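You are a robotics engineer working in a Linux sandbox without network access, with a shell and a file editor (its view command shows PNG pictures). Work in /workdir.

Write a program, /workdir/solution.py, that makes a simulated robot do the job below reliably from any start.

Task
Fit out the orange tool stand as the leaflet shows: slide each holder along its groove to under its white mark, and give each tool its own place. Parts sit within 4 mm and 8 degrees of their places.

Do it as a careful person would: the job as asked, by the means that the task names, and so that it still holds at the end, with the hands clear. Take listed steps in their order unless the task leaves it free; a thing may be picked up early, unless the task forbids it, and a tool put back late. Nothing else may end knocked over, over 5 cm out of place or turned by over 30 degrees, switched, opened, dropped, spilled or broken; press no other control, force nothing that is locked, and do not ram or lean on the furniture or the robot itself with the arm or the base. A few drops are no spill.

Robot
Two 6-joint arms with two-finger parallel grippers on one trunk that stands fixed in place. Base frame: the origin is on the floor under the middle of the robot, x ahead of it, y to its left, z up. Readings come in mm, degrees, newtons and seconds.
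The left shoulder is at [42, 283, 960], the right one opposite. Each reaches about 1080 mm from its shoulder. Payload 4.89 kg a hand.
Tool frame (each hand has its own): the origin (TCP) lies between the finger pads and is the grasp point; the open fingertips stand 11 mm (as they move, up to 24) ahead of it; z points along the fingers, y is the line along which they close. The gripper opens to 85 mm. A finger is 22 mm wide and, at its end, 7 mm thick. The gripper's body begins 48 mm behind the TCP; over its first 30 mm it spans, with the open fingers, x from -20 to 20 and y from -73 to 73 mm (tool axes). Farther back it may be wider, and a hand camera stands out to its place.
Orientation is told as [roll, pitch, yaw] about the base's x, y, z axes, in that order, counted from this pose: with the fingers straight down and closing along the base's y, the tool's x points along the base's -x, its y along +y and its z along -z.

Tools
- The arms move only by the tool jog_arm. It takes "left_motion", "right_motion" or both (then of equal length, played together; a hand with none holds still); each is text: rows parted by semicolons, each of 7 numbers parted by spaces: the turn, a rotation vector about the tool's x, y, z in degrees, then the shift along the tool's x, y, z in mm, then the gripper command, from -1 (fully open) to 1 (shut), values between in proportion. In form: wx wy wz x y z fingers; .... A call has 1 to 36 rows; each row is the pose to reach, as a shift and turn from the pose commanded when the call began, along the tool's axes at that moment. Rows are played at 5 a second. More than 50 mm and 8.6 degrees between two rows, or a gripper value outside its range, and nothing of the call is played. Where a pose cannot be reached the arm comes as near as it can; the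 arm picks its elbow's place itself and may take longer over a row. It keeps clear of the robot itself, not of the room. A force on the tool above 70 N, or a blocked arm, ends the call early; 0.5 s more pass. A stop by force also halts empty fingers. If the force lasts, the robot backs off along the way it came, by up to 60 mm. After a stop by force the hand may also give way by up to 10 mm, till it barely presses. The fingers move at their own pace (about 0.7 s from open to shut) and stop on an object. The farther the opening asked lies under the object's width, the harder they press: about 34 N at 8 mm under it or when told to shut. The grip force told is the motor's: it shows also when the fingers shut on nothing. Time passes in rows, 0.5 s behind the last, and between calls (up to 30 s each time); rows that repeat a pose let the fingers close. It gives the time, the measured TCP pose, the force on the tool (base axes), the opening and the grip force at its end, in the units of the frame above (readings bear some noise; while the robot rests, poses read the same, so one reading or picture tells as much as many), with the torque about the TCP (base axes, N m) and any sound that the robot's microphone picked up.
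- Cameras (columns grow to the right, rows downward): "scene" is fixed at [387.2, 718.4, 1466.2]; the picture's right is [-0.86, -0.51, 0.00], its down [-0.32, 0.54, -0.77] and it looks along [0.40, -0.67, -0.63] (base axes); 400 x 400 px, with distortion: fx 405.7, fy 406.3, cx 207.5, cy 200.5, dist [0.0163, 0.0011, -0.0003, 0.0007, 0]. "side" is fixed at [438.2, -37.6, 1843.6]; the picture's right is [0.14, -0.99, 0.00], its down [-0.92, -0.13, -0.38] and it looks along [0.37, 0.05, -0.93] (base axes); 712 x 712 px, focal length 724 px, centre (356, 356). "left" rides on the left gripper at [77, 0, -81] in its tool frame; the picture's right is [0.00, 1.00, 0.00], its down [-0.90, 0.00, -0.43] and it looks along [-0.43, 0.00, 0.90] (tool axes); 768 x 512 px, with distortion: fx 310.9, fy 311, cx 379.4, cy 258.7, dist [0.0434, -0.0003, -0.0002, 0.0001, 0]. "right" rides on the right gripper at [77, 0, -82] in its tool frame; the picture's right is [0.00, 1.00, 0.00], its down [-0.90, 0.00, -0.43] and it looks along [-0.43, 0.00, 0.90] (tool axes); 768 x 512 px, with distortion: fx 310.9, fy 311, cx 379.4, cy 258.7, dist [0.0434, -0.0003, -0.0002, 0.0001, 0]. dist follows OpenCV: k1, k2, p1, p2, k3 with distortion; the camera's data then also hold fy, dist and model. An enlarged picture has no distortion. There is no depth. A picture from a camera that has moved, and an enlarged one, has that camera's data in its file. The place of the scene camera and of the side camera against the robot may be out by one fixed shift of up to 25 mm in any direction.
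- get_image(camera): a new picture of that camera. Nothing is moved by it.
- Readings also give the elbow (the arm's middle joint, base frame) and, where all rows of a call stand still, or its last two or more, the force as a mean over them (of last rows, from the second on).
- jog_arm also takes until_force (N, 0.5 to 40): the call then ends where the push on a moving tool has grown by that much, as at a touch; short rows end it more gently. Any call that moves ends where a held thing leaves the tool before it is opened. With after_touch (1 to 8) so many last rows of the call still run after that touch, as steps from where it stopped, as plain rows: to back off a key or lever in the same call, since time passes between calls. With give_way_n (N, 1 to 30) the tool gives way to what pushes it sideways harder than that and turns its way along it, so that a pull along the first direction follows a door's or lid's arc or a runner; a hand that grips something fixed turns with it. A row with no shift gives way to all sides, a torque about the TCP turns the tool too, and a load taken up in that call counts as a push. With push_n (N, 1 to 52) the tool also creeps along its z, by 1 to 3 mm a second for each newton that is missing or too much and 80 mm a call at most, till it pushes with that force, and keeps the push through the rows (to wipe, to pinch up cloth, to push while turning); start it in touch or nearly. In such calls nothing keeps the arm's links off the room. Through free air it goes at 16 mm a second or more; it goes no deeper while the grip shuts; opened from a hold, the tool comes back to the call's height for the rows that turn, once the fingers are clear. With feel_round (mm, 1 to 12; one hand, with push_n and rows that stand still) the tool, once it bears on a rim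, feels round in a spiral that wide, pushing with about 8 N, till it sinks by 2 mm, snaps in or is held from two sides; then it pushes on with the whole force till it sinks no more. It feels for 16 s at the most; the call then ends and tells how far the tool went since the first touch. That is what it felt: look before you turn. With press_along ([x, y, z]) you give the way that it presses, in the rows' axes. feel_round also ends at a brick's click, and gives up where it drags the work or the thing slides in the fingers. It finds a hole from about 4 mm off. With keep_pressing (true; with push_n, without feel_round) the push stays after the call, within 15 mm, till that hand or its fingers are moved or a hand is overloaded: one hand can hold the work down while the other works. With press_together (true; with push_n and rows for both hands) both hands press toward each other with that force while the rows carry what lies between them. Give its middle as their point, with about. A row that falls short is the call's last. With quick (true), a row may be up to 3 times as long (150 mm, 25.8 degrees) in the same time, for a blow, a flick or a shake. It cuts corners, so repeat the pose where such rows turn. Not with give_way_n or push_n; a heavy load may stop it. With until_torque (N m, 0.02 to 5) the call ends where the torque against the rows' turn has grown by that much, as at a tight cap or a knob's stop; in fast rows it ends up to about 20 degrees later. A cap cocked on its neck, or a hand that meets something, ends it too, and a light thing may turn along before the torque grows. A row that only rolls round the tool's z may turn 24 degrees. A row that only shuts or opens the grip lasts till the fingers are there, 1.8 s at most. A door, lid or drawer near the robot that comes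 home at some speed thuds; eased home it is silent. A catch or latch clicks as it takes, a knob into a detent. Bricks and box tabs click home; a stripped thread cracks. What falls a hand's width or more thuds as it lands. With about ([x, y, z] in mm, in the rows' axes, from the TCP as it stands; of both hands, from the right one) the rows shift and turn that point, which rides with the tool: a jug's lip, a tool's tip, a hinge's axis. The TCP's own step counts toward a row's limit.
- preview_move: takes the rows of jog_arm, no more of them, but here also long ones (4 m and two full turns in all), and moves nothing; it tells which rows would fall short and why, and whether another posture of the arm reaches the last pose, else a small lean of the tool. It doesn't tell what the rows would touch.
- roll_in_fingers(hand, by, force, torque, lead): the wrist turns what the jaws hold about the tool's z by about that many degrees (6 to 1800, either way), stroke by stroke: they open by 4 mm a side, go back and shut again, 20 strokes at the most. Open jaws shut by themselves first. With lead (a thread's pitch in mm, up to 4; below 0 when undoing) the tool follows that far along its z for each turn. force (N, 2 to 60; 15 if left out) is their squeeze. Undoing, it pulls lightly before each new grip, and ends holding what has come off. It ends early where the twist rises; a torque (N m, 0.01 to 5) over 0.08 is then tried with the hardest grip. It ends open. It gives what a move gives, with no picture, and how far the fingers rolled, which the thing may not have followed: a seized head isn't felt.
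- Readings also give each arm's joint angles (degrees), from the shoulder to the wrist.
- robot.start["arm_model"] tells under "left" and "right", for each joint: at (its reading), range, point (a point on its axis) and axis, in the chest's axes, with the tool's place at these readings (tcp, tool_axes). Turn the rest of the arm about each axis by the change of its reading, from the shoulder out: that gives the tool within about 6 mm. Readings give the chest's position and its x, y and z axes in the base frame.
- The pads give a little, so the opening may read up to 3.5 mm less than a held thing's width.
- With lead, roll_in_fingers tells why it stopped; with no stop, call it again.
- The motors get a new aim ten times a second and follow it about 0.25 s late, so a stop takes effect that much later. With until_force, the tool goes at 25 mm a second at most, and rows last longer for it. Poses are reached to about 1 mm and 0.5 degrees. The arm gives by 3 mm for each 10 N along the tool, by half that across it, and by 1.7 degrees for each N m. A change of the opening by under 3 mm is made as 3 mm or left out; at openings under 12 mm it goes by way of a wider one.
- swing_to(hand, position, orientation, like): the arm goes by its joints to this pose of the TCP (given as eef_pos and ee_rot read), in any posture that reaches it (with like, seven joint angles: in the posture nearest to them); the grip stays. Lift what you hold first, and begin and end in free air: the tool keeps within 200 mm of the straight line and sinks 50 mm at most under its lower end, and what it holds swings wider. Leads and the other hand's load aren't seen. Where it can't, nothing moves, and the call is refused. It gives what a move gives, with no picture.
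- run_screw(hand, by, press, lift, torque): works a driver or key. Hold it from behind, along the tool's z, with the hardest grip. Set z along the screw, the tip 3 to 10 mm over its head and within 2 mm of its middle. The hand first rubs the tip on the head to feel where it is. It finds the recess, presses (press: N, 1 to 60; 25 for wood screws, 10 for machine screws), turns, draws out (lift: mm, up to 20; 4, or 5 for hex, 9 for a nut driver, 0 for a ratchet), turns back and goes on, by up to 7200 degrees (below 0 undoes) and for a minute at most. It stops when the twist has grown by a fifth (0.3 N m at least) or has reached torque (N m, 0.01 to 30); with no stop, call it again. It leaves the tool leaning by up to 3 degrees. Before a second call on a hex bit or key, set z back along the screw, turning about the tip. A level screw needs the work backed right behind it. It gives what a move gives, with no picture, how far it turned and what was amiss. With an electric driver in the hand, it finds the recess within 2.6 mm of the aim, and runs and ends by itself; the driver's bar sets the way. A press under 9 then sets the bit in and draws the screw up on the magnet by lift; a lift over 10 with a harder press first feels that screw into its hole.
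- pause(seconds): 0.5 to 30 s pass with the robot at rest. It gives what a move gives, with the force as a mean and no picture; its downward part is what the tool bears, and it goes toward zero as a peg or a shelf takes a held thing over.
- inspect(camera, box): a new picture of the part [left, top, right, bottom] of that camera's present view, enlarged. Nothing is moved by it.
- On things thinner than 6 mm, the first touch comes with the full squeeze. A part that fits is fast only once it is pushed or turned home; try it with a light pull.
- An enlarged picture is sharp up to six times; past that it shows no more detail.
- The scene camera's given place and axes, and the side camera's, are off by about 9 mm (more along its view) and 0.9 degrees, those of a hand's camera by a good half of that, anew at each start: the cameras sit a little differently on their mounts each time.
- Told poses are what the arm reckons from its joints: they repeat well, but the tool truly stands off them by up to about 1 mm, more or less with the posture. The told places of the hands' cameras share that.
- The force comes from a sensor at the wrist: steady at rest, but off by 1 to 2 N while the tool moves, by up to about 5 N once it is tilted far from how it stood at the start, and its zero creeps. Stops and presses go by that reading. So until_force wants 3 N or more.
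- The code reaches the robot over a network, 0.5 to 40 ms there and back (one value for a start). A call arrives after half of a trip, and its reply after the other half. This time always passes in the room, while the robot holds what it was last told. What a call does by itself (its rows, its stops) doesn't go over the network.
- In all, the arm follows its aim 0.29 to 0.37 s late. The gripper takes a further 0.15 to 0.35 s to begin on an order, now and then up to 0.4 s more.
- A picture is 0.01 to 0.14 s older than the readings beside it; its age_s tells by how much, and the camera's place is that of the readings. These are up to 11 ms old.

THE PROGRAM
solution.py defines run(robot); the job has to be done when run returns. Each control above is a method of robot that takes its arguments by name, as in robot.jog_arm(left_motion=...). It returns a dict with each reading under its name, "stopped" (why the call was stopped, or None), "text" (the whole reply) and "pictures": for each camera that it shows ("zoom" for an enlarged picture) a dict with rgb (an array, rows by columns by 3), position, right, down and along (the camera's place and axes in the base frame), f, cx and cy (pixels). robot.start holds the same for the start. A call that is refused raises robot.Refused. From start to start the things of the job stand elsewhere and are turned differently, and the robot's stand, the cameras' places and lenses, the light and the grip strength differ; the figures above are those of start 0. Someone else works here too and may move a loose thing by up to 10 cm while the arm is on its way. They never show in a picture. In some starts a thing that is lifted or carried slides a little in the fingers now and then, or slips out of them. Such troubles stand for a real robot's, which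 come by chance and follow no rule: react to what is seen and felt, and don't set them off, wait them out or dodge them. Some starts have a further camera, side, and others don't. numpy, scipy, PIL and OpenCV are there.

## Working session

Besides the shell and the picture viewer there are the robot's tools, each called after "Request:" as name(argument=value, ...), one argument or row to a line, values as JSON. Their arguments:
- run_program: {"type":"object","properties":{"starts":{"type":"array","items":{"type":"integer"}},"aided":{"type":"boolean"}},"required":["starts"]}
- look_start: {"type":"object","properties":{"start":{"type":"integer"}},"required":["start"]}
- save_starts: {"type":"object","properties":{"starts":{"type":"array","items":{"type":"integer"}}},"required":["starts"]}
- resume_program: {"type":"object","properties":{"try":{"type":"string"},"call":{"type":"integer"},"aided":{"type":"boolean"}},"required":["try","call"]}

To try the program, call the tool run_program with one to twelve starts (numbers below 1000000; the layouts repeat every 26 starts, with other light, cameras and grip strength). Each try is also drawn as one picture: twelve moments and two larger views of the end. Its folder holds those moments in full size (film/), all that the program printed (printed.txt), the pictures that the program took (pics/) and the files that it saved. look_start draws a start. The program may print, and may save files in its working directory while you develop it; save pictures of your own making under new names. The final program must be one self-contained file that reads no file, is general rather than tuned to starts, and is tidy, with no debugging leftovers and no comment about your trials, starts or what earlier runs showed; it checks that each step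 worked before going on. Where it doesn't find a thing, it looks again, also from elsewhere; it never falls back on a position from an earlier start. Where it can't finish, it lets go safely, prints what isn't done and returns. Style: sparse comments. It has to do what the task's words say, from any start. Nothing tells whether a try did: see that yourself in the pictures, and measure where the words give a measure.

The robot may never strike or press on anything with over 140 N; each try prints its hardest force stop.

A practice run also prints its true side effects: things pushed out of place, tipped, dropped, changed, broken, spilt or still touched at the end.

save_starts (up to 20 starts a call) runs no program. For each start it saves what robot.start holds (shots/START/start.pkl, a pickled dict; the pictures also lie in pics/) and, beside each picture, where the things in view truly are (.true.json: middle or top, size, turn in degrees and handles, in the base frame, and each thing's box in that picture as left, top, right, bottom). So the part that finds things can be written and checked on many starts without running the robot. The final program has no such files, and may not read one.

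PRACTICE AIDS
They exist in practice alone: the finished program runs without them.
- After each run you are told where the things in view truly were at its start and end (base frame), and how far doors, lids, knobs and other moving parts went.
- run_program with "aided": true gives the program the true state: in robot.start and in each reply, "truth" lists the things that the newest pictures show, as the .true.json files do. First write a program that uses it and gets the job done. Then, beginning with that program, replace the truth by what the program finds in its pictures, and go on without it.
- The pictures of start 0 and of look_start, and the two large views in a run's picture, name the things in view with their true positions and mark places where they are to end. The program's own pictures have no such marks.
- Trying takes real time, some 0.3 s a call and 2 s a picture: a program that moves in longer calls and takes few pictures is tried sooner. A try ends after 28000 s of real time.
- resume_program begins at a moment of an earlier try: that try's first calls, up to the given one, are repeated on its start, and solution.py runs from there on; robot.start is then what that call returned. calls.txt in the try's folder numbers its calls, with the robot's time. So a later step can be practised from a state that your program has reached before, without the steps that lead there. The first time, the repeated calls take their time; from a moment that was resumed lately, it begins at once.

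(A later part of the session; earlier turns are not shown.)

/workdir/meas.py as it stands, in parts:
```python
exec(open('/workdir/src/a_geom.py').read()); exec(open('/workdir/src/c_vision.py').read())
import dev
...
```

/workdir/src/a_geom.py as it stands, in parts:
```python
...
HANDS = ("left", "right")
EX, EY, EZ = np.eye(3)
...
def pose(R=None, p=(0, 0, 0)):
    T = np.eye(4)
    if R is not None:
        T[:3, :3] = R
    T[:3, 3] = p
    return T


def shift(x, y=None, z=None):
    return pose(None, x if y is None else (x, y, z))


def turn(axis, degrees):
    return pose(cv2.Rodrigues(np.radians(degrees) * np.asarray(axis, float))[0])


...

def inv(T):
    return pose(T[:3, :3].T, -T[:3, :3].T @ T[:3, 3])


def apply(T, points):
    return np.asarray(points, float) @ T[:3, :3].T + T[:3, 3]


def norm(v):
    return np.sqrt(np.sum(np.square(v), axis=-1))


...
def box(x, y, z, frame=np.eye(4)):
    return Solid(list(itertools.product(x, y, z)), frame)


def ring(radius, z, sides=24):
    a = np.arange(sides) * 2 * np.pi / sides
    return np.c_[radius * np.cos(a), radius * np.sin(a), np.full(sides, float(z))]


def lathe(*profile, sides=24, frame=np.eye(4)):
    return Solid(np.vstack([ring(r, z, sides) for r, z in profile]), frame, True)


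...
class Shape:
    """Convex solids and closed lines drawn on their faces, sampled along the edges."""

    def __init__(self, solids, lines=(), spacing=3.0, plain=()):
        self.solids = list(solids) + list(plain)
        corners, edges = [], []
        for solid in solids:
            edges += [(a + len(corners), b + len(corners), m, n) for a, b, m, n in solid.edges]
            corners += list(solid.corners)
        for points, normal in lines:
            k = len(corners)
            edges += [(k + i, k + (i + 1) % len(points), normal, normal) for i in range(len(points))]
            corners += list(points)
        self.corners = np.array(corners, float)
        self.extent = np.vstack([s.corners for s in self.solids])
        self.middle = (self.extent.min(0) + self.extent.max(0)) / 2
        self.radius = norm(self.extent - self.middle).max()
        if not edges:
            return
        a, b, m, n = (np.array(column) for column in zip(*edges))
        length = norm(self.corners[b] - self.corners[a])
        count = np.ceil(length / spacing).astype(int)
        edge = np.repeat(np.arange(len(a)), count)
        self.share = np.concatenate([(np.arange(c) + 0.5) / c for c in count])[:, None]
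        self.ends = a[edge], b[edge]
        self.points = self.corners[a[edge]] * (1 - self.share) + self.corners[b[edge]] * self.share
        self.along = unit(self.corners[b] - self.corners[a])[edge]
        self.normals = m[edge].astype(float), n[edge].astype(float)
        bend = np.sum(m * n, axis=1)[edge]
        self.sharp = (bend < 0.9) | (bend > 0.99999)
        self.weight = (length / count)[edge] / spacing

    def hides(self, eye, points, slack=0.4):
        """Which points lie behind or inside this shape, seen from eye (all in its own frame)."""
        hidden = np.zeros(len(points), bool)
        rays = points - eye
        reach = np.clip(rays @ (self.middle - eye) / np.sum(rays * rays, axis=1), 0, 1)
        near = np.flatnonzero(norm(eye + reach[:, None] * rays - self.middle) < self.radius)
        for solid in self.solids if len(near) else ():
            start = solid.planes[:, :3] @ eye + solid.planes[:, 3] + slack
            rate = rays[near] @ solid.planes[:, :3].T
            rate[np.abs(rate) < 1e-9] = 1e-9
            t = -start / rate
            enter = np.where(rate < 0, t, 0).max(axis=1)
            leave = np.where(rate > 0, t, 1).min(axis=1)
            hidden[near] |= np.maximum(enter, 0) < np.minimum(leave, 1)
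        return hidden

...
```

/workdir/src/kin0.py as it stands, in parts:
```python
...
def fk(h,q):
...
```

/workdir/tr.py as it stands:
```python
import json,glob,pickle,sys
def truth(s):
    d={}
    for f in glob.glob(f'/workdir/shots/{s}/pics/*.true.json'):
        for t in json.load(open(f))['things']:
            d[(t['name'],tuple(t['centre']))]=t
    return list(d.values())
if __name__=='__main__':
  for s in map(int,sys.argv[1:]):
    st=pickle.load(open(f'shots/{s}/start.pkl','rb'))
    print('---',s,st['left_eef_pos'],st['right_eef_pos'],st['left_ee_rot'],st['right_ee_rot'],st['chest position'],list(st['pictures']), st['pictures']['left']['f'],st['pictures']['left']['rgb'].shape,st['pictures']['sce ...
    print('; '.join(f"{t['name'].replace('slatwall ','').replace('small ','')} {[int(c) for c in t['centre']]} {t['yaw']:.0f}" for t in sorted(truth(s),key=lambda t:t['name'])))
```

```bash
cd /workdir && python3 tr.py 3 4 5 6 7 8 9 10 11 12; ls start0/pics runs/007_start0 runs/006_start0 runs/006_start0/pics | head -120; cat shots/0/pics/*scene*.true.json | head -c 2500
```

```text
--- 3 [516.2, 291.7, 1137.9] [509.2, -233.1, 1121.0] [0.0, 0.0, -0.1] [0.1, 0.0, 0.0] [0.1, -0.1, 960.1] ['scene', 'right', 'left', 'side'] 310.9 (512, 768, 3) (400, 400, 3) [ 667.2  641.  1620.2]
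beech tool rack [813, 300, 766] 87; black cup centre [967, 370, 779] -164; black pocket [1024, -266, 766] 84; blue file [801, 108, 751] -97; gold ring centre [787, 437, 777] -73; green scriber [747, 189, 751] -74; red bradawl [751, 37, 751] -84; silver cone centre [907, 219, 780] -150; peg [773, -46, 763] -94; peg [752, -164, 763] -74; cork block [826, -258, 754] 9; sanding disc [833, -365, 795] -90; walnut centre rack [695, 327, 766] 76; yellow tape roll [710, -362, 752] 3
--- 4 [457.2, 386.4, 1136.6] [388.0, -26.5, 1187.2] [0.0, -0.1, 0.0] [0.1, 0.0, -0.1] [0.1, 0.1, 959.9] ['scene', 'right', 'left', 'side'] 310.9 (512, 768, 3) (400, 400, 3) [ 679.8 -482.5 1624.1]
beech tool rack [794, 439, 766] -78; black cup centre [823, 567, 779] -7; black pocket [1030, -186, 766] 85; blue file [774, 194, 751] -90; gold ring centre [1049, 399, 777] 167; green scriber [817, 255, 751] -79; red bradawl [758, 143, 751] -91; silver cone centre [745, 321, 780] 21; peg [839, 59, 763] -92; peg [714, 36, 763] -92; cork block [863, -168, 754] -1; sanding disc [833, -265, 795] -90; walnut centre rack [710, 454, 766] -88; yellow tape roll [723, -235, 752] -112
--- 5 [511.2, 320.4, 1186.9] [459.3, -118.8, 1174.3] [0.0, 0.0, 0.0] [0.0, -0.1, 0.0] [-0.1, 0.0, 960.1] ['scene', 'right', 'left', 'side'] 310.9 (512, 768, 3) (400, 400, 3) [ 548.3  655.  1724.2]
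beech tool rack [784, 411, 766] -83; black cup centre [862, 600, 779] -64; black pocket [940, -185, 766] 164; blue file [760, 200, 751] -87; gold ring centre [889, 172, 777] 68; green scriber [818, 274, 751] -72; red bradawl [738, 143, 751] -85; peg [839, -38, 763] -72; peg [739, -72, 763] -112; cork block [754, -163, 754] -6; sanding disc [833, -265, 795] -90; walnut centre rack [987, 463, 766] 71; yellow tape roll [906, -285, 752] 95
--- 6 [480.7, 288.6, 1131.2] [538.3, -157.9, 1172.3] [0.0, 0.0, 0.0] [0.0, 0.0, -0.1] [-0.1, 0.1, 960.1] ['scene', 'right', 'left', 'side'] 310.9 (512, 768, 3) (400, 400, 3) [ 410.   995.2 1666.7]
beech tool rack [739, 344, 766] -86; black cup centre [946, 374, 779] 170; black pocket [661, -200, 766] 145; blue file [739, 89, 751] -91; gold ring centre [793, 451, 777] 103; green scriber [763, 152, 751] -91; red bradawl [687, 36, 751] -87; silver cone centre [952, 209, 780] 169; peg [787, -61, 763] -88; peg [669, -30, 763] -105; cork block [732, -305, 754] -19; sanding disc [783, -365, 795] -90; walnut centre rack [704, 225, 766] 169; yellow tape roll [894, -310, 752] -83
--- 7 [484.0, 283.4, 1160.4] [522.2, -203.4, 1158.8] [0.0, 0.1, 0.0] [0.0, 0.0, 0.0] [-0.1, 0.1, 960.0] ['scene', 'right', 'left', 'side'] 310.9 (512, 768, 3) (400, 400, 3) [ 443.9  703.2 1583.8]
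beech tool rack [692, 292, 766] -24; black cup centre [836, 61, 779] 134; black pocket [795, -51, 766] -91; blue file [727, 140, 751] -90; gold ring centre [796, 553, 777] -11; green scriber [744, 195, 751] -89; red bradawl [692, 73, 751] -88; silver cone centre [640, 433, 780] -39; peg [679, 18, 763] -89; peg [686, -116, 763] -88; cork block [900, -242, 754] 24; sanding disc [783, -315, 795] -90; walnut centre rack [717, 439, 766] -81; yellow tape roll [689, -242, 752] -5
--- 8 [583.4, 214.9, 1148.9] [526.0, -192.8, 1129.6] [0.0, 0.0, 0.0] [0.0, 0.1, 0.0] [0.1, 0.0, 959.9] ['scene', 'right', 'left', 'side'] 310.9 (512, 768, 3) (400, 400, 3) [ 654.4 -600.5 1681.4]
beech tool rack [743, 252, 766] -72; black cup centre [1069, 143, 779] 73; black pocket [834, -110, 766] 157; blue file [744, 43, 751] -89; gold ring centre [967, 378, 777] -86; green scriber [714, 112, 751] -73; red bradawl [754, -17, 751] -87; silver cone centre [692, 401, 780] -136; peg [684, -83, 763] -66; peg [664, -194, 763] -72; cork block [805, -323, 754] -25; sanding disc [783, -415, 795] -90; walnut centre rack [625, 243, 766] 111; yellow tape roll [930, -375, 752] 168
--- 9 [523.2, 202.0, 1197.7] [537.0, -160.3, 1102.4] [0.0, 0.0, 0.0] [0.1, 0.0, -0.1] [-0.1, -0.0, 960.0] ['scene', 'right', 'left', 'side'] 310.9 (512, 768, 3) (400, 400, 3) [ 284.  1010.8 1583.2]
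beech tool rack [756, 267, 766] 78; black cup centre [689, 267, 779] -77; black pocket [653, -225, 766] 163; blue file [702, 99, 751] -91; gold ring centre [953, 407, 777] 65; green scriber [703, 154, 751] -84; red bradawl [713, 51, 751] -90; silver cone centre [954, 86, 780] -6; peg [799, -20, 763] -109; peg [763, -128, 763] -113; cork block [850, -296, 754] 28; sanding disc [783, -365, 795] -90; walnut centre rack [690, 393, 766] 166; yellow tape roll [665, -360, 752] -43
--- 10 [613.1, 230.4, 1096.4] [588.3, -290.5, 1142.6] [-0.1, -0.1, 0.0] [0.0, 0.0, 0.1] [-0.1, -0.0, 959.9] ['scene', 'right', 'left', 'side'] 310.9 (512, 768, 3) (400, 400, 3) [ 431.  -694.  1468.9]
beech tool rack [712, 280, 766] 170; black cup centre [1041, 271, 779] 54; black pocket [686, -275, 766] -153; blue file [724, 44, 751] -90; gold ring centre [779, 145, 782] -112; green scriber [752, 96, 751] -90; red bradawl [719, -11, 751] -93; silver cone centre [744, 382, 780] -34; peg [760, -89, 763] -72; peg [666, -86, 763] -84; cork block [856, -315, 754] 4; sanding disc [783, -415, 795] -90; walnut centre rack [1022, 205, 766] -173; walnut segment [660, 464, 751] -87; walnut segment [718, 464, 751] -91; yellow tape roll [663, -376, 752] -97
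--- 11 [546.0, 263.2, 1170.9] [559.1, -207.3, 1100.3] [0.0, 0.1, -0.1] [0.1, 0.1, 0.0] [-0.1, 0.1, 960.0] ['scene', 'right', 'left', 'side'] 310.9 (512, 768, 3) (400, 400, 3) [ 579.2 -580.3 1754.6]
beech tool rack [1050, 280, 766] 122; black cup centre [627, 182, 779] 164; black pocket [685, -229, 766] -19; blue file [737, 52, 751] -77; gold ring centre [854, 63, 777] 138; green scriber [715, 123, 751] -88; red bradawl [686, -29, 751] -91; silver cone centre [707, 221, 780] -141; peg [785, -173, 763] -82; peg [808, -109, 763] -104; cork block [846, -341, 754] 15; sanding disc [783, -415, 795] -90; walnut centre rack [690, 352, 766] 38; yellow tape roll [665, -384, 752] -53
--- 12 [572.0, 350.0, 1129.5] [467.1, -80.8, 1171.1] [0.0, 0.0, -0.1] [0.0, 0.0, 0.0] [-0.0, 0.0, 960.0] ['scene', 'right', 'left', 'side'] 310.9 (512, 768, 3) (400, 400, 3) [ 634.7  724.4 1522.2]
beech tool rack [804, 385, 766] -90; black cup centre [957, 370, 779] -72; black pocket [961, -243, 766] 121; blue file [756, 142, 751] -89; gold ring centre [748, 256, 777] 177; green scriber [769, 200, 751] -90; red bradawl [814, 87, 751] -86; silver cone centre [1047, 352, 780] 167; peg [748, 5, 763] -93; peg [751, -122, 763] -77; cork block [857, -195, 754] -14; sanding disc [833, -315, 795] -90; walnut centre rack [721, 417, 766] -75; yellow tape roll [740, -216, 752] -26
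runs/006_start0:
calls.txt
film
film.png
pics
printed.txt
solution.py

runs/006_start0/pics:
000_left.json
000_left.png
000_right.json
000_right.png
000_scene.json
000_scene.png
000_side.json
000_side.png
003_zoom.json
003_zoom.png
004_right.json
004_right.png
007_zoom.json
007_zoom.png
009_zoom.json
009_zoom.png
010_zoom.json
010_zoom.png
012_zoom.json
012_zoom.png
015_zoom.json
015_zoom.png
017_zoom.json
017_zoom.png
020_zoom.json
020_zoom.png
022_zoom.json
022_zoom.png
024_zoom.json
024_zoom.png
027_zoom.json
027_zoom.png
029_zoom.json
029_zoom.png
032_zoom.json
032_zoom.png
034_zoom.json
034_zoom.png
037_zoom.json
037_zoom.png
038_zoom.json
038_zoom.png
042_zoom.json
042_zoom.png
044_zoom.json
044_zoom.png
046_zoom.json
046_zoom.png
047_zoom.json
047_zoom.png
050_zoom.json
050_zoom.png
053_zoom.json
053_zoom.png
055_zoom.json
055_zoom.png
058_zoom.json
058_zoom.png
060_zoom.json
060_zoom.png
063_zoom.json
063_zoom.png
065_zoom.json
065_zoom.png
066_zoom.json
066_zoom.png
068_zoom.json
068_zoom.png

runs/007_start0:
calls.txt
film
film.png
pics
printed.txt
solution.py

start0/pics:
000_left.json
000_left.png
000_right.json
000_right.png
000_scene.json
000_scene.png
000_side.json
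000_side.png
{"time_s": 0.0, "things": [{"name": "beech tool rack", "centre": [761.0, 350.0, 766.0], "size": [112.0, 54.0, 52.0], "yaw": -112.0, "tilt": 0, "foot_top_z": [740.0, 792.0], "box": [118, 270, 175, 324]}, {"name": "walnut centre rack", "centre": [638.0, 399.0, 766.0], "size": [112.0, 54.0, 52.0], "yaw": 64.0, "tilt": 0, "foot_top_z": [740.0, 792.0], "box": [149, 314, 210, 368]}, {"name": "slatwall peg", "centre": [663.0, 14.0, 763.0], "size": [34.0, 70.0, 52.0], "yaw": -104.0, "tilt": 6, "foot_top_z": [734.0, 792.0], "box": [240, 200, 266, 229]}, {"name": "slatwall peg", "centre": [796.0, -136.0, 763.0], "size": [34.0, 70.0, 52.0], "yaw": -85.0, "tilt": 6, "foot_top_z": [734.0, 792.0], "box": [223, 158, 246, 181]}, {"name": "black slatwall pocket", "centre": [702.0, -225.0, 766.0], "size": [62.0, 52.0, 52.0], "yaw": -130.0, "tilt": 0, "foot_top_z": [740.0, 791.0], "box": [265, 152, 290, 178]}, {"name": "red bradawl", "centre": [812.0, -36.0, 751.0], "size": [22.0, 25.0, 134.0], "yaw": -111.0, "tilt": 90, "foot_top_z": [735.0, 767.0], "box": [199, 180, 232, 206]}, {"name": "green scriber", "centre": [733.0, 207.0, 751.0], "size": [22.0, 25.0, 149.0], "yaw": -90.0, "tilt": 90, "foot_top_z": [735.0, 767.0], "box": [165, 247, 222, 275]}, {"name": "blue file", "centre": [739.0, 140.0, 751.0], "size": [22.0, 25.0, 159.0], "yaw": -95.0, "tilt": 90, "foot_top_z": [735.0, 767.0], "box": [178, 227, 234, 258]}, {"name": "silver cone centre", "centre": [685.0, 251.0, 780.0], "size": [24.0, 24.0, 80.0], "yaw": 176.0, "tilt": 0, "foot_top_z": [740.0, 820.0], "box": [194, 259, 205, 286]}, {"name": "black cup centre", "centre": [904.0, 299.0, 779.0], "size": [22.0, 22.0, 79.0], "yaw": 125.0, "tilt": 0, "foot_top_z": [740.0, 819.0], "box": [102, 236, 113, 262]}, {"name": "gold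 ring centre", "centre": [770.0, 451.0, 777.0], "size": [25.0, 25.0, 75.0], "yaw": 123.0, "tilt": 0, "foot_top_z": [740.0, 815.0], "box": [100, 310, 115, 339]}, {"name": "small sanding disc", "centre": [783.0, -365.0, 795.0], "size": [100.0, 95.0, 12.0], "yaw": -90.0, "tilt": 90, "foot_top_z": [747.0, 842.0], "box": [263, 113, 279, 142]}, {"name": "yellow tape roll", "centre": [656.0, -357.0, 752.0], "size": [76.0, 72.0, 24.0], "yaw": 137.0, "tilt": 0, "foot_top_z": [740.0, 764.0], "box": [293, 142, 319, 161]}, {"name": "small cork block", "centre": [842.0, -244.0, 754.0], "size": [50.0, 28.0, 66.0], "yaw": 3.0, "tilt": 90, "foot_top_z": [740.0, 768.0], "box": [226, 142, 249, 163]}]}
```

View /workdir/start0/pics/000_side.png

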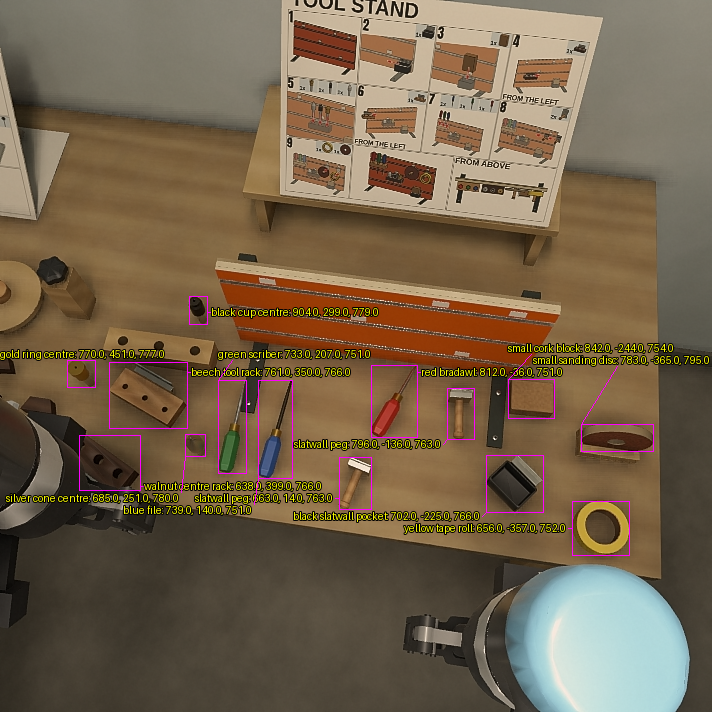

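```bash
cd /workdir && cat t1.py t2.py; cat /tmp/ex.py; ls /tmp/*.py /tmp/*.pkl
```

```text
from dev import *
O=np.array([878,-0.7,738.3])
def P(n,p): print(n,np.round(p-O))
P('table corner',onplane('006_9',737,318,2,738.3))
P('shelf fl',tri(('006_68',346,320),('006_66',229,413)))
P('shelf bl',onplane('006_68',209,360,2,842))
P('shelf fr',onplane('006_9',556,222,2,842))
P('leaf tl',tri(('006_68',59,160),('006_9',428,35)))
P('leaf bl',tri(('006_68',341,277),('006_66',237,351)))
P('leg',onplane('006_68',384,360,2,738.3))
for p in (448,206),(612,196),(452,243),(617,231): P('block',onplane('006_60',*p,2,782))
for p in (393,322),(393,373),(325,280),(323,322),(323,373),(262,280),(255,373): P('seg',onplane('006_60',*p,2,750))
for p in (350,200),(305,160),(305,243): P('round',onplane('006_60',*p,2,750))
for p in (228,298),(237,178),(107,298): P('jig',onplane('006_60',*p,2,750))
for p in (318,110),(60,135): P('leaf2',onplane('006_60',*p,2,740))
for p in (10,414),(760,441): P('edge',onplane('006_60',*p,2,738.3))
P('knob',onplane('006_60',380,140,0,898))
from meas import *
SP=(2,1.5,1,0.5,0.35)
S=shift(*O)
def blk(p): return Shape([box((-p['a'],p['a']),(-p['b'],p['b']),(0,p['h']))],[(ring(p['r'],p['h'])+[0,k*p['hp'],0],EZ) for k in (-1,0,1)])
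pfit(blk,dict(a=20,b=85,h=44,r=8.5,hp=56),[(S@shift(-48,348,0),['006_68','006_66','006_63','005_54','006_47'])],spreads=SP)
def ds(p): return Shape([box((-p['a'],p['a']),(-p['b'],p['b']),(0,p['h']))])
pfit(ds,dict(a=20,b=48,h=22),[(S@shift(-95,-365,0),['006_22','006_24','006_20','006_17'])],spreads=SP)
import cv2,numpy as np
im=cv2.imread('runs/002_start0/pics/010_zoom.png')
# panel corners
src=np.float32([[90,219],[695,290],[614,605],[36,535]])
H=cv2.getPerspectiveTransform(src,np.float32([[0,0],[1600,0],[1600,940],[0,940]]))
w=cv2.warpPerspective(im,H,(1600,940),flags=cv2.INTER_CUBIC)
w=(255*(w/255.)**0.6).astype(np.uint8)
cv2.imwrite('/tmp/m1.png',w[250:850])
def run(robot):
    np.set_printoptions(precision=2,suppress=True,linewidth=200)
    r=R(robot); h='right'
    cmd=[r.T(h)]
    def play(Ts,g=-1,**kw):
        I=inv(cmd[0]); out=[]
        for T in Ts:
            D=I@T
            out.append(' '.join('%.4f'%x for x in [*Rot.from_matrix(D[:3,:3]).as_rotvec(degrees=True),*D[:3,3],g]))
        r.r=robot.jog_arm(**{h+'_motion':';'.join(out)},**kw); cmd[0]=Ts[-1]
    def line(T,step=45,g=-1,**kw):
        A=cmd[0]; rv=Rot.from_matrix(A[:3,:3].T@T[:3,:3]).as_rotvec()
        n=int(max(np.linalg.norm(T[:3,3]-A[:3,3])/step,np.degrees(np.linalg.norm(rv))/7.5))+1
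        play([pose(A[:3,:3]@Rot.from_rotvec(rv*k/n).as_matrix(),A[:3,3]+(T[:3,3]-A[:3,3])*k/n) for k in range(1,n+1)],g,**kw)
    def rep(tag,cam=False):
        T=r.T(h); s=''
        if cam:
            p=robot.get_image(camera=h); T2=read_pose(p,h) if h+'_eef_pos' in p else T; p=p['pictures'][h]
            C=inv(T2)@pose(np.c_[p['right'],p['down'],p['along']],p['position']); s=(C[:3,3],Rot.from_matrix(CAM[:3,:3].T@C[:3,:3]).as_rotvec(degrees=True),T2[:3,3]-T[:3,3])
        print(tag,r.r['t'],T[:3,3]-cmd[0][:3,3],Rot.from_matrix(T[:3,:3]@cmd[0][:3,:3].T).as_rotvec(degrees=True),r.r[h+'_contact_force'],r.r[h+'_opening'],r.r['stopped'],s)
    for p,yaw,pitch in ([650,-100,950],0,0),([700,-400,1000],40,-30),([800,-300,1020],-30,-45),([720,-80,900],0,-30):
        line(pose(rot('z',yaw)@rot('y',pitch)@R0,p)); rep('mv',True)
        r.r=robot.pause(seconds=1); rep(' pause')
    for d in [0.3,0,0],[0.3,0,0],[0,0.3,0],[0,0,0.3],[0,0,-0.3],[-1,0,0]:
        line(pose(None,d)@cmd[0]); rep('small')
    for g in -0.5,0,0.5,0.8,1:
        play([cmd[0]],g); rep('grip%.1f'%g)
    line(pose(R0,[720,-80,775]),g=1); rep('above')
    line(pose(R0,[720,-80,759]),step=0.5,g=1,until_force=4); rep('touch'); print(r.T(h)[:3,3]); print(r.r['text'][:200])
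    cmd[0]=r.T(h); r.r=robot.pause(seconds=1); rep(' pause')
    line(pose(None,[0,0,5])@cmd[0],g=1); rep('up')
    line(pose(None,[0,0,-25])@cmd[0],step=2,g=1,until_force=4); rep('touch2'); print(r.T(h)[:3,3])
    cmd[0]=r.T(h)
    line(pose(None,[0,0,5])@cmd[0],g=1); rep('up')
    line(pose(None,[0,0,-8])@cmd[0],step=1,g=1); rep('press'); print(r.T(h)[:3,3])
    line(pose(None,[0,0,100])@cmd[0],g=1); rep('up')
    line(pose(None,[-100,-100,100])@cmd[0],g=1,step=110,quick=True); rep('quick')
    print(robot.preview_move(right_motion='0 0 0 0 0 100 1')['text'])
/tmp/X0.pkl
/tmp/ex.py
```

```bash
cd /workdir && python3 t2.py; python3 - <<'E'
import cv2,numpy as np
im=cv2.imread('runs/002_start0/pics/010_zoom.png')
src=np.float32([[90,219],[695,290],[614,605],[36,535]])
H=cv2.getPerspectiveTransform(src,np.float32([[0,0],[1200,0],[1200,700],[0,700]]))
w=cv2.warpPerspective(im,H,(1200,700),flags=cv2.INTER_CUBIC)
w=(255*(w/255.)**0.6).astype(np.uint8)
cv2.imwrite('/tmp/m1.png',w)
E
python3 mont.py 006_start0 3 9 22 60 66 68 -f -g 0.7 -s 0.8 -c 2 -o /tmp/m.png
```

```text
(no output)
```

View /tmp/m1.png

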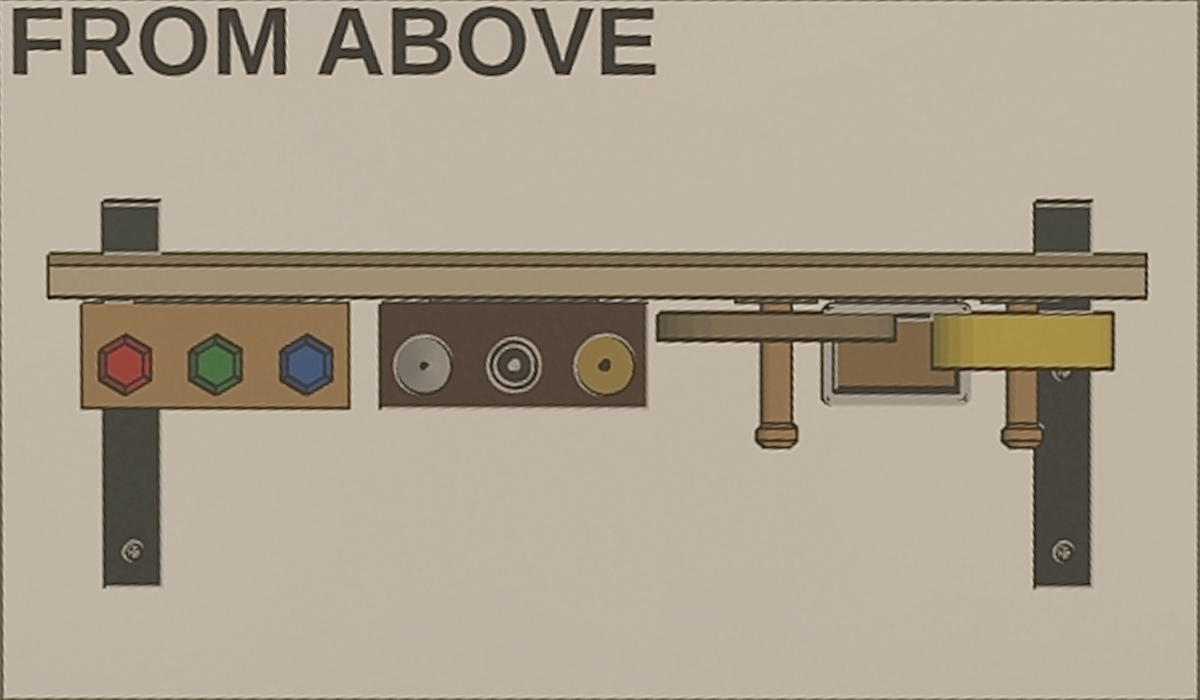

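View /tmp/m.png

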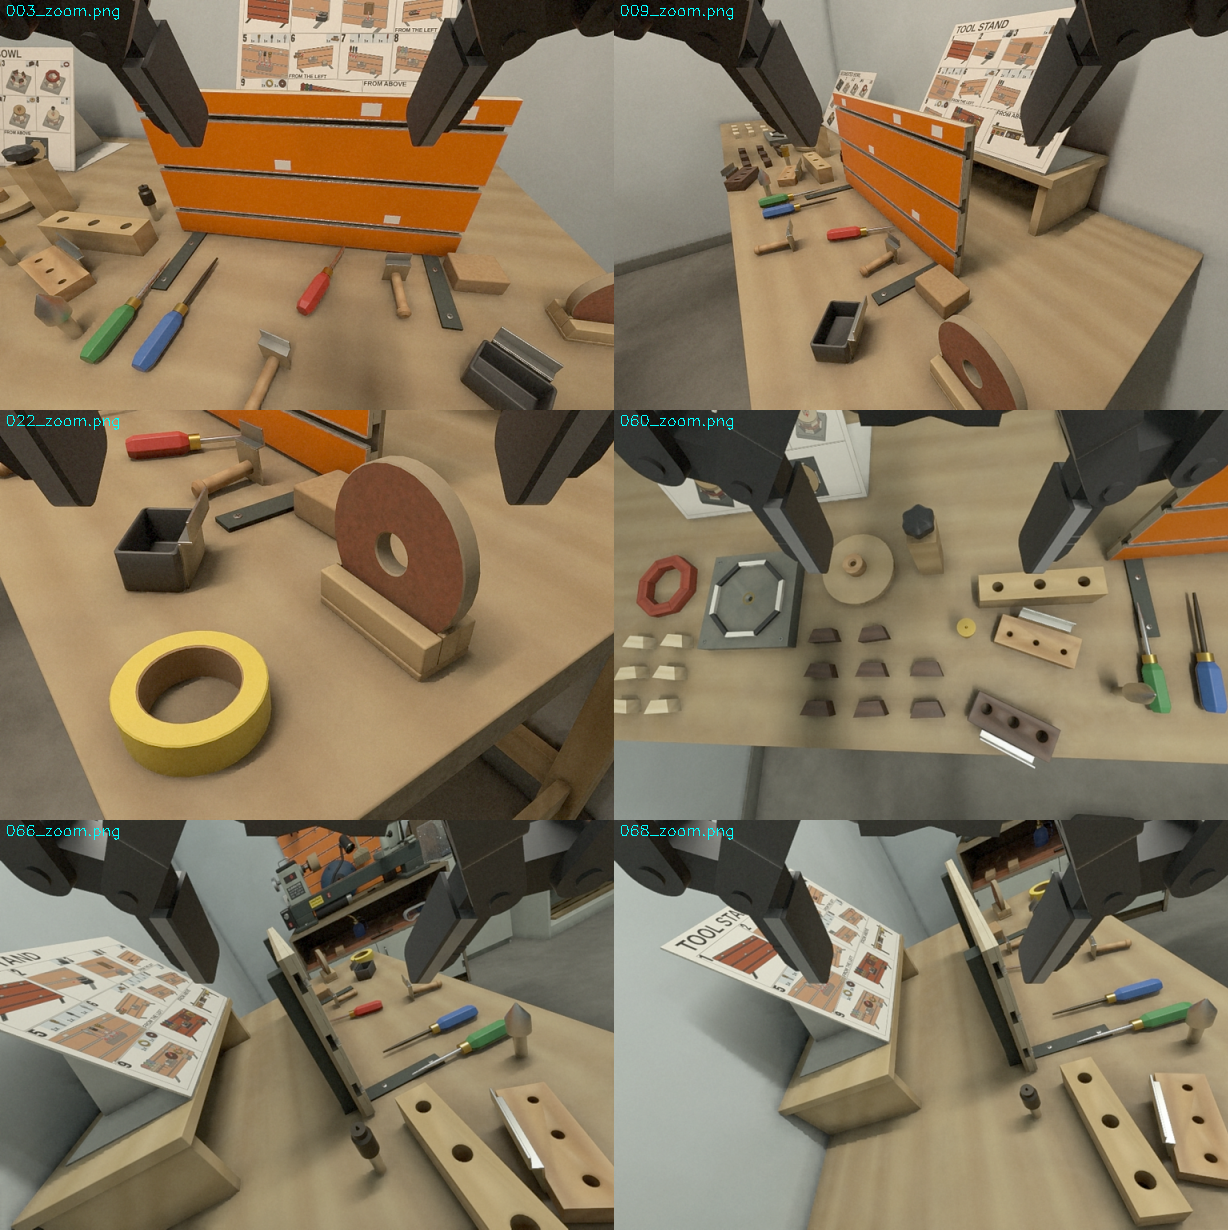

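```bash
cd /workdir && python3 - <<'E'
s=open('src/a_geom.py').read()
s=s.replace('''        self.middle = (self.extent.min(0) + self.extent.max(0)) / 2
        self.radius = norm(self.extent - self.middle).max()
''','''        self.low, self.high = self.extent.min(0), self.extent.max(0)
        self.middle = (self.low + self.high) / 2
        self.radius = norm(self.extent - self.middle).max()
''')
s=s.replace('''    def hides(self, eye, points, slack=0.4):''','''    def distance(self, points):
        """Signed distance from the solids' bounds."""
        least = np.inf
        for solid in self.solids:
            local = np.abs((points - solid.frame[:3, 3]) @ solid.frame[:3, :3])
            if solid.round:
                local[..., 0] = local[..., 1] = np.hypot(local[..., 0], local[..., 1])
            out = (local - solid.half)[..., int(solid.round):]
            least = np.minimum(least, norm(np.maximum(out, 0)) + np.minimum(out.max(axis=-1), 0))
        return least

    def balls(self):
        """Rows of x, y, z and radius that fill the solids."""
        rows = []
        for solid in self.solids:
            r = np.clip(solid.half.min(), 3.5, 13)
            span = np.maximum(solid.half - 0.8 * r, 0) * (solid.half > 1.05 * r)
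            grid = np.array(list(itertools.product(*(np.linspace(-s, s, int(np.ceil(1.3 * s / r)) + 1) for s in span))))
            if solid.round:
                grid[:, :2] *= np.minimum(span[0] / np.maximum(norm(grid[:, :2]), 1e-6), 1)[:, None]
            rows.append(np.c_[apply(solid.frame, grid), np.full(len(grid), r)])
        return np.vstack(rows)

    def hides(self, eye, points, slack=0.4):''')
s=s.replace('''def inv(T):
    return pose(T[:3, :3].T, -T[:3, :3].T @ T[:3, 3])
''','''def inv(T):
    return np.linalg.inv(T)
''')
s=s.replace('''def apply(T, points):
    return np.asarray(points, float) @ T[:3, :3].T + T[:3, 3]
''','''def apply(T, points):
    """Moves points by a pose, or by each of a stack of poses."""
    origin = T[:3, 3] if T.ndim == 2 else T[..., None, :3, 3]
    return np.asarray(points) @ np.swapaxes(T[..., :3, :3], -1, -2) + origin
''')
s=s.replace('''    return np.sqrt(np.sum(np.square(v), axis=-1))''','''    return np.sqrt(np.einsum("...i,...i", v, v))''')
s=s.replace('''def __init__(self, solids, lines=(), spacing=3.0, plain=()):
        self.solids = list(solids) + list(plain)''','''def __init__(self, solids, lines=(), spacing=3.0, plain=(), channels=(0, 1, 2)):
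        self.solids, self.channels = list(solids) + list(plain), list(channels)''')
open('src/a_geom.py','w').write(s)
E
cat > src/b_stand.py <<'E'


# ---------------------------------------------------------------- the stand and the bench
# The stand's frame lies on the bench under the middle of the board's face: x into the board, y left, z up.

BOARD_END, BOARD_TOP = 230.0, 240.0
BOTTOM_GROOVE, MIDDLE_GROOVE, TOP_GROOVE = GROOVES = 48.7, 126.7, 204.7
MARKS = {"pocket": (-125.0, BOTTOM_GROOVE), "walnut rack": (35.0, MIDDLE_GROOVE), "beech rack": (160.0, TOP_GROOVE),
         "inner peg": (-75.0, TOP_GROOVE), "outer peg": (-178.0, TOP_GROOVE)}
MARK_CENTRES = np.array([(0, y, z + 20) for y, z in MARKS.values()])
BENCH_LOW, BENCH_HIGH = np.array([-282.0, -451.0]), np.array([205.0, 720.0])


def face_line(y, z):
    return np.array([(0, y[0], z[0]), (0, y[1], z[0]), (0, y[1], z[1]), (0, y[0], z[1])], float), -EX


def board_shape():
    levels = [4.0] + [z + d for z in GROOVES for d in (-1.3, 8.6)] + [BOARD_TOP]
    slats = [face_line((-BOARD_END, BOARD_END), levels[i:i + 2]) for i in range(0, 8, 2)]
    marks = [face_line((y - 11, y + 11), (z - 7, z + 7)) for _, y, z in MARK_CENTRES]
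    return Shape([], slats + marks, plain=[box((0, 18), (-BOARD_END, BOARD_END), (4, BOARD_TOP))], channels=[1])


def plain(*solids):
    return Shape([], plain=solids)


def furniture():
    """What stands fixed around the board."""
    feet = [box((-121, 41), (y - 12, y + 12), (0, 5)) for y in (-195, 195)]
    posts = [box((18, 38), (y - 12, y + 12), (0, 232)) for y in (-195, 195)]
    leaflet = box((0, 60), (-252, 252), (-10, 305), shift(211, 0, 123) @ turn(EY, 27.8))
    holes = [(ring(7.7, 45) + (-46, 346 + y, 0), EZ) for y in (-58, 0, 58)]
    return {"bench": plain(box((-282, 411), (-451, 1400), (-60, 0))),
            "board": board_shape(),
            "feet": Shape(feet),
            "posts": Shape(posts),
            "shelf": plain(box((208, 460), (-245, 245), (0, 110)), leaflet),
            "block": Shape([box((-66, -26), (261, 431), (0, 45))], holes),
            "disc stand": Shape([box((-115, -75), (-419, -315), (0, 26))]),
            "clamp post": plain(box((-5, 45), (480, 530), (0, 142))),
            "bowl kit": plain(box((-240, -125), (483, 960), (0, 24)), box((-125, -85), (572, 960), (0, 24)),
                              lathe((66, 0), (66, 42), frame=shift(10, 635, 0)), box((-125, 65), (738, 960), (0, 50))),
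            "bowl leaflet": plain(box((150, 420), (610, 1100), (0, 300)))}
E
cat > src/d_arm.py <<'E'


# ---------------------------------------------------------------- the arms
# Joint angles are reckoned for the left arm; the right one is its mirror image.

SHOULDER = np.array([60.0, 420.0, 960.0])
JOINT_LOW = np.array([-100.0, -60, 9, -60, 16, -172])
JOINT_HIGH = np.array([110.0, 108, 158, 268, 158, 172])
FLIP = {"left": np.eye(4), "right": np.diag([1.0, -1, 1, 1])}
FINGERS_DOWN = pose(np.diag([-1.0, 1, -1]))
CAMERA = shift(77, 0, -81) @ turn(EY, -25.45) @ turn(EZ, 90)
WIDE_OPEN = 85.0


def chain(q):
    """For rows of joint angles: elbow, forearm's end, wrist, the elbow's axis and the tool's pose."""
    q1, q2, q3, q4, q5, q6 = np.radians(q).T[..., None]
    u, v = np.cos(q1) * EX - np.sin(q1) * EY, np.sin(q1) * EX + np.cos(q1) * EY
    elbow = SHOULDER + 425 * (np.sin(q2) * u + np.cos(q2) * EZ)
    end = elbow + 392 * (np.sin(q2 + q3) * u + np.cos(q2 + q3) * EZ)
    a = q2 + q3 - q4
    w = np.cos(a) * u - np.sin(a) * EZ
    wrist = end - 134 * v + 100 * w
    z = -np.sin(q5) * (np.sin(a) * u + np.cos(a) * EZ) - np.cos(q5) * v
    x = np.sin(q6) * np.cross(z, w) - np.cos(q6) * w
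    T = np.tile(np.eye(4), (len(q), 1, 1))
    T[:, :3] = np.stack([x, np.cross(z, x), z, wrist + 242 * z], axis=-1)
    return elbow, end, wrist, v, T


def tool_poses(hand, q):
    return FLIP[hand] @ chain(np.atleast_2d(q))[-1] @ FLIP[hand]


def joints(hand, T):
    """Joint angles for a stack of tool poses; NaN where there are none."""
    T = FLIP[hand] @ np.reshape(T, (-1, 4, 4)) @ FLIP[hand]
    x, z = T[:, :3, 0], T[:, :3, 2]
    wrist = T[:, :3, 3] - 242 * z - SHOULDER
    with np.errstate(invalid="ignore"):
        q1 = -np.arctan2(wrist[:, 1], wrist[:, 0]) - np.arcsin(134 / norm(wrist[:, :2]))
        u = np.c_[np.cos(q1), -np.sin(q1), 0 * q1]
        q5 = np.arccos(np.sum(z * np.cross(u, EZ), axis=1))
        a = np.arctan2(-np.sum(z * u, axis=1), -z[:, 2])
        w = np.cos(a)[:, None] * u - np.sin(a)[:, None] * EZ
        q6 = np.arctan2(np.sum(x * np.cross(z, w), axis=1), -np.sum(x * w, axis=1))
        end = wrist - 100 * w
        out, up = np.sum(end * u, axis=1), end[:, 2]
        q3 = np.arccos((out ** 2 + up ** 2 - 425 ** 2 - 392 ** 2) / (2 * 425 * 392))
        q2 = np.arctan2(out, up) - np.arctan2(392 * np.sin(q3), 425 + 392 * np.cos(q3))
        q = np.degrees(np.c_[q1, q2, q3, (q2 + q3 - a + 1.2) % (2 * np.pi) - 1.2, q5, q6])
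        q[~np.all((q >= JOINT_LOW) & (q <= JOINT_HIGH), axis=1)] = np.nan
    return q


def strain(q):
    """Grows from 0 toward 1 as a joint nears its limit or the arm stretches out."""
    room = np.minimum(q - JOINT_LOW, JOINT_HIGH - q) / (10, 8, 25, 10, 15, 6)
    return np.clip(1 - room.min(axis=-1), 0, 1)


def fingertip(opening):
    return np.sqrt(57.5 ** 2 - (opening / 2 - 5.7) ** 2) - 33


def gripper_balls(opening):
    """The gripper with its camera as rows of x, y, z and radius."""
    y, tip = opening / 2, fingertip(opening)
    outer, knuckle = (y + 19, tip - 51), (56 + 0.07 * opening, -64 - 0.27 * opening)
    links = [((y + 3.75, tip - 3.75), (y + 3.75, tip - 34), 7, (-7.3, -2.4, 2.4, 7.3), 3.75),
             ((y + 0.6, tip - 0.6), (y + 6.9, tip - 0.6), 2, (-10.4, 0, 10.4), 0.6),
             ((y + 9, tip - 12.5), outer, 6, (-6, 0, 6), 6.5),
             ((13.2, -77.5), (y + 7.5, tip - 44.5), 5, (-13, 0, 13), 6.5),
             (outer, knuckle, 4, (-4, 4), 9), (knuckle, (34, -86), 3, (0,), 12)]
    rows = [(x, side * b, c, r) for start, end, count, across, r in links
            for b, c in np.linspace(start, end, count) for x in across for side in (-1, 1)]
    rows += [(0, b, -69, 20) for b in (-20, 0, 20)] + [(0, 0, c, 39) for c in (-108, -128, -150)]
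    return np.array(rows + [(84, 0, -98, 24), (57, 0, -113, 22), (-44, 0, -105, 25)])


GRIPPER = np.array([gripper_balls(w) for w in np.arange(86.0)])


def gripper(opening):
    return GRIPPER[np.clip(np.round(opening), 0, 85).astype(int)]


def moved(T, balls):
    """Balls moved by a pose or by each of a stack of poses."""
    centres = apply(T, balls[..., :3])
    return np.concatenate([centres, np.broadcast_to(balls[..., 3:], centres.shape[:-1] + (1,))], axis=-1)


def arm_balls(hand, q):
    """The links of the arm for rows of joint angles, from the shoulder out."""
    elbow, end, wrist, v, T = chain(q)
    z, knee = T[:, :3, 2], end - 134 * v
    links = [(SHOULDER - 138 * v, elbow - 138 * v, 7, 64), (elbow - 70 * v, elbow, 2, 62),
             (elbow - 7 * v, end - 7 * v, 11, 45), (end + 14 * v, knee, 5, 44),
             (1.22 * knee - 0.22 * wrist, wrist, 4, 44), (wrist - 22 * z, wrist + 68 * z, 4, 43)]
    centres = np.concatenate([np.linspace(a, b, n, axis=1) for a, b, n, _ in links], axis=1)
    radii = np.concatenate([np.full(n, r) for _, _, n, r in links])
    return np.dstack([centres * np.diag(FLIP[hand])[:3], np.tile(radii, (len(q), 1))])


def ball_gaps(a, b):
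    """The least gap between two sets of balls, for each of a stack of them."""
    return (norm(a[..., None, :3] - b[..., None, :, :3]) - a[..., None, 3] - b[..., None, :, 3]).min(axis=(-1, -2))


FAR = 30.0


class Body:
    """A shape and, once it has been seen, its pose in the base frame."""

    def __init__(self, name, shape, T=None):
        self.name, self.shape, self.T = name, shape, T


def gaps(balls, bodies):
    """For each of a stack of ball sets, its gap to each body, up to FAR."""
    result = np.full((len(balls), len(bodies)), FAR)
    if not balls.size:
        return result
    reach = balls[..., 3:] + FAR
    low, high = balls[..., :3] - reach, balls[..., :3] + reach
    lowest, highest = low.min(axis=1), high.max(axis=1)
    for k, body in enumerate(bodies):
        extent = apply(body.T, body.shape.extent)
        a, b = extent.min(0), extent.max(0)
        rows = np.flatnonzero(np.all((lowest < b) & (highest > a), axis=1))
        if len(rows):
            i, j = np.nonzero(low[rows, :, 2] < b[2])
            i = rows[i]
            near = np.all((low[i, j] < b) & (high[i, j] > a), axis=1)
            i, j = i[near], j[near]
            np.minimum.at(result[:, k], i, body.shape.distance(apply(inv(body.T), balls[i, j, :3])) - balls[i, j, 3])
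    return result
E
python3 - <<'E'
import time
for f in 'a_geom','b_stand','d_arm': exec(open(f'/workdir/src/{f}.py').read())
import sys; sys.path.insert(0,'/workdir/src'); import kin0
rng=np.random.default_rng(0)
q=rng.uniform(JOINT_LOW,JOINT_HIGH,(2000,6))
for h in HANDS:
    T=tool_poses(h,q); print(np.abs(T[0]-kin0.fk(h,q[0])).max()); q2=joints(h,T); e=np.abs(q2-q).max(1); print(np.mean(e<1e-6),np.mean(np.isnan(e)))
print(np.round(CAMERA,3)); print(kin0.CAM)
print(GRIPPER.shape, arm_balls('left',q).shape)
S=shift(878,0,740); B=[Body(n,s,S) for n,s in furniture().items()]
t=time.time(); b=np.concatenate([arm_balls('left',q),moved(tool_poses('left',q),gripper(40))],axis=1); print(time.time()-t); g=gaps(b,B); print(time.time()-t,(g<0).mean(0))
E
ls runs/006_start0/pics/*.json | head -3; cat runs/006_start0/pics/003_zoom.json; cat runs/006_start0/calls.txt | head; cat ba.py | head -30
```

```text
0.0
0.8615 0.092
0.0
0.8615 0.092
[[  0.     -0.903  -0.43   77.   ]
 [  1.      0.      0.      0.   ]
 [  0.     -0.43    0.903 -81.   ]
 [  0.      0.      0.      1.   ]]
[[  0.      -0.903   -0.4297  77.    ]
 [  1.       0.       0.       0.    ]
 [  0.      -0.4297   0.903  -81.    ]
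 [  0.       0.       0.       1.    ]]
(86, 165, 4) (2000, 33, 4)
0.0431671142578125
0.10096573829650879 [0.0475 0.007  0.004  0.0035 0.     0.0035 0.     0.0045 0.0195 0.    ]
runs/006_start0/pics/000_left.json
runs/006_start0/pics/000_right.json
runs/006_start0/pics/000_scene.json
{"position": [559.1, -51.3, 1050.0], "right": [-0.1469, 0.9891, -0.0004], "down": [0.5669, 0.0844, 0.8195], "along": [0.8106, 0.1202, -0.5731], "f": 319.7, "cx": 380.3, "cy": 258.3, "age_s": 0.039}1 2.0 s jog_arm
2 4.5 s jog_arm
3 4.5 s inspect
4 4.5 s get_image
5 6.2 s jog_arm
6 6.3 s inspect
7 8.6 s jog_arm
8 8.6 s inspect
9 8.6 s inspect
10 10.9 s jog_arm
import sys,glob,json,cv2,pickle,itertools
sys.path.insert(0,'src')
from kin0 import *
from scipy.optimize import least_squares
from scipy.sparse import lil_matrix
def load(f):
    j=json.load(open(f[:-4]+'.json')); im=cv2.imread(f)
    if 'dist' in j:
        K=np.array([[j['f'],0,j['cx']],[0,j['fy'],j['cy']],[0,0,1]])
        K2=K.copy();K2[1,1]=j['f']
        im=cv2.undistort(im,K,np.array(j['dist']),None,K2)
    Rm=Rot.from_matrix(np.c_[j['right'],j['down'],j['along']]).as_matrix()
    return dict(file=f,im=im,f=j['f'],c=np.array([j['cx'],j['cy']]),T=pose(Rm,j['position']),raw='dist' in j)
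def views(spec):
    V=[]
    for run,h,lo,hi in spec:
        for f in sorted(glob.glob(f'runs/{run}/pics/*.png')):
            n=int(f.split('/')[-1][:3])
            if lo<=n<=hi and n>0: v=load(f); v['h']=h; v['id']=run[:3]+'_%d'%n; V.append(v)
    return V
S0=[('004_start0',1,1,99),('005_start0',1,20,40),('005_start0',0,44,99),('006_start0',1,1,38),('006_start0',0,42,99)]
if __name__=='__main__':
    V=views(S0)
    sift=cv2.SIFT_create(3000,contrastThreshold=0.02)
    for v in V:
        k,d=sift.detectAndCompute(cv2.cvtColor(v['im'],cv2.COLOR_BGR2GRAY),None)
        v['k']=np.array([p.pt for p in k]); v['d']=d; v['sz']=np.array([p.size for p in k])
    M=[]
    bf=cv2.BFMatcher()
    def rays(v,uv,X=np.eye(4),dc=0,df=0):
```

```bash
cd /workdir && python3 - <<'E'
import cv2,numpy as np
ims=[]
for f in ['runs/006_start0/pics/060_zoom.png','runs/006_start26/pics/003_zoom.png']:
    im=cv2.imread(f)[::-1,::-1][0:230,120:640]
    im=(255*(im/255.)**0.5).astype(np.uint8)
    ims.append(cv2.resize(im,None,fx=2.2,fy=2.2,interpolation=cv2.INTER_CUBIC))
cv2.imwrite('/tmp/m.png',np.vstack(ims))
E
```

```text
(no output)
```

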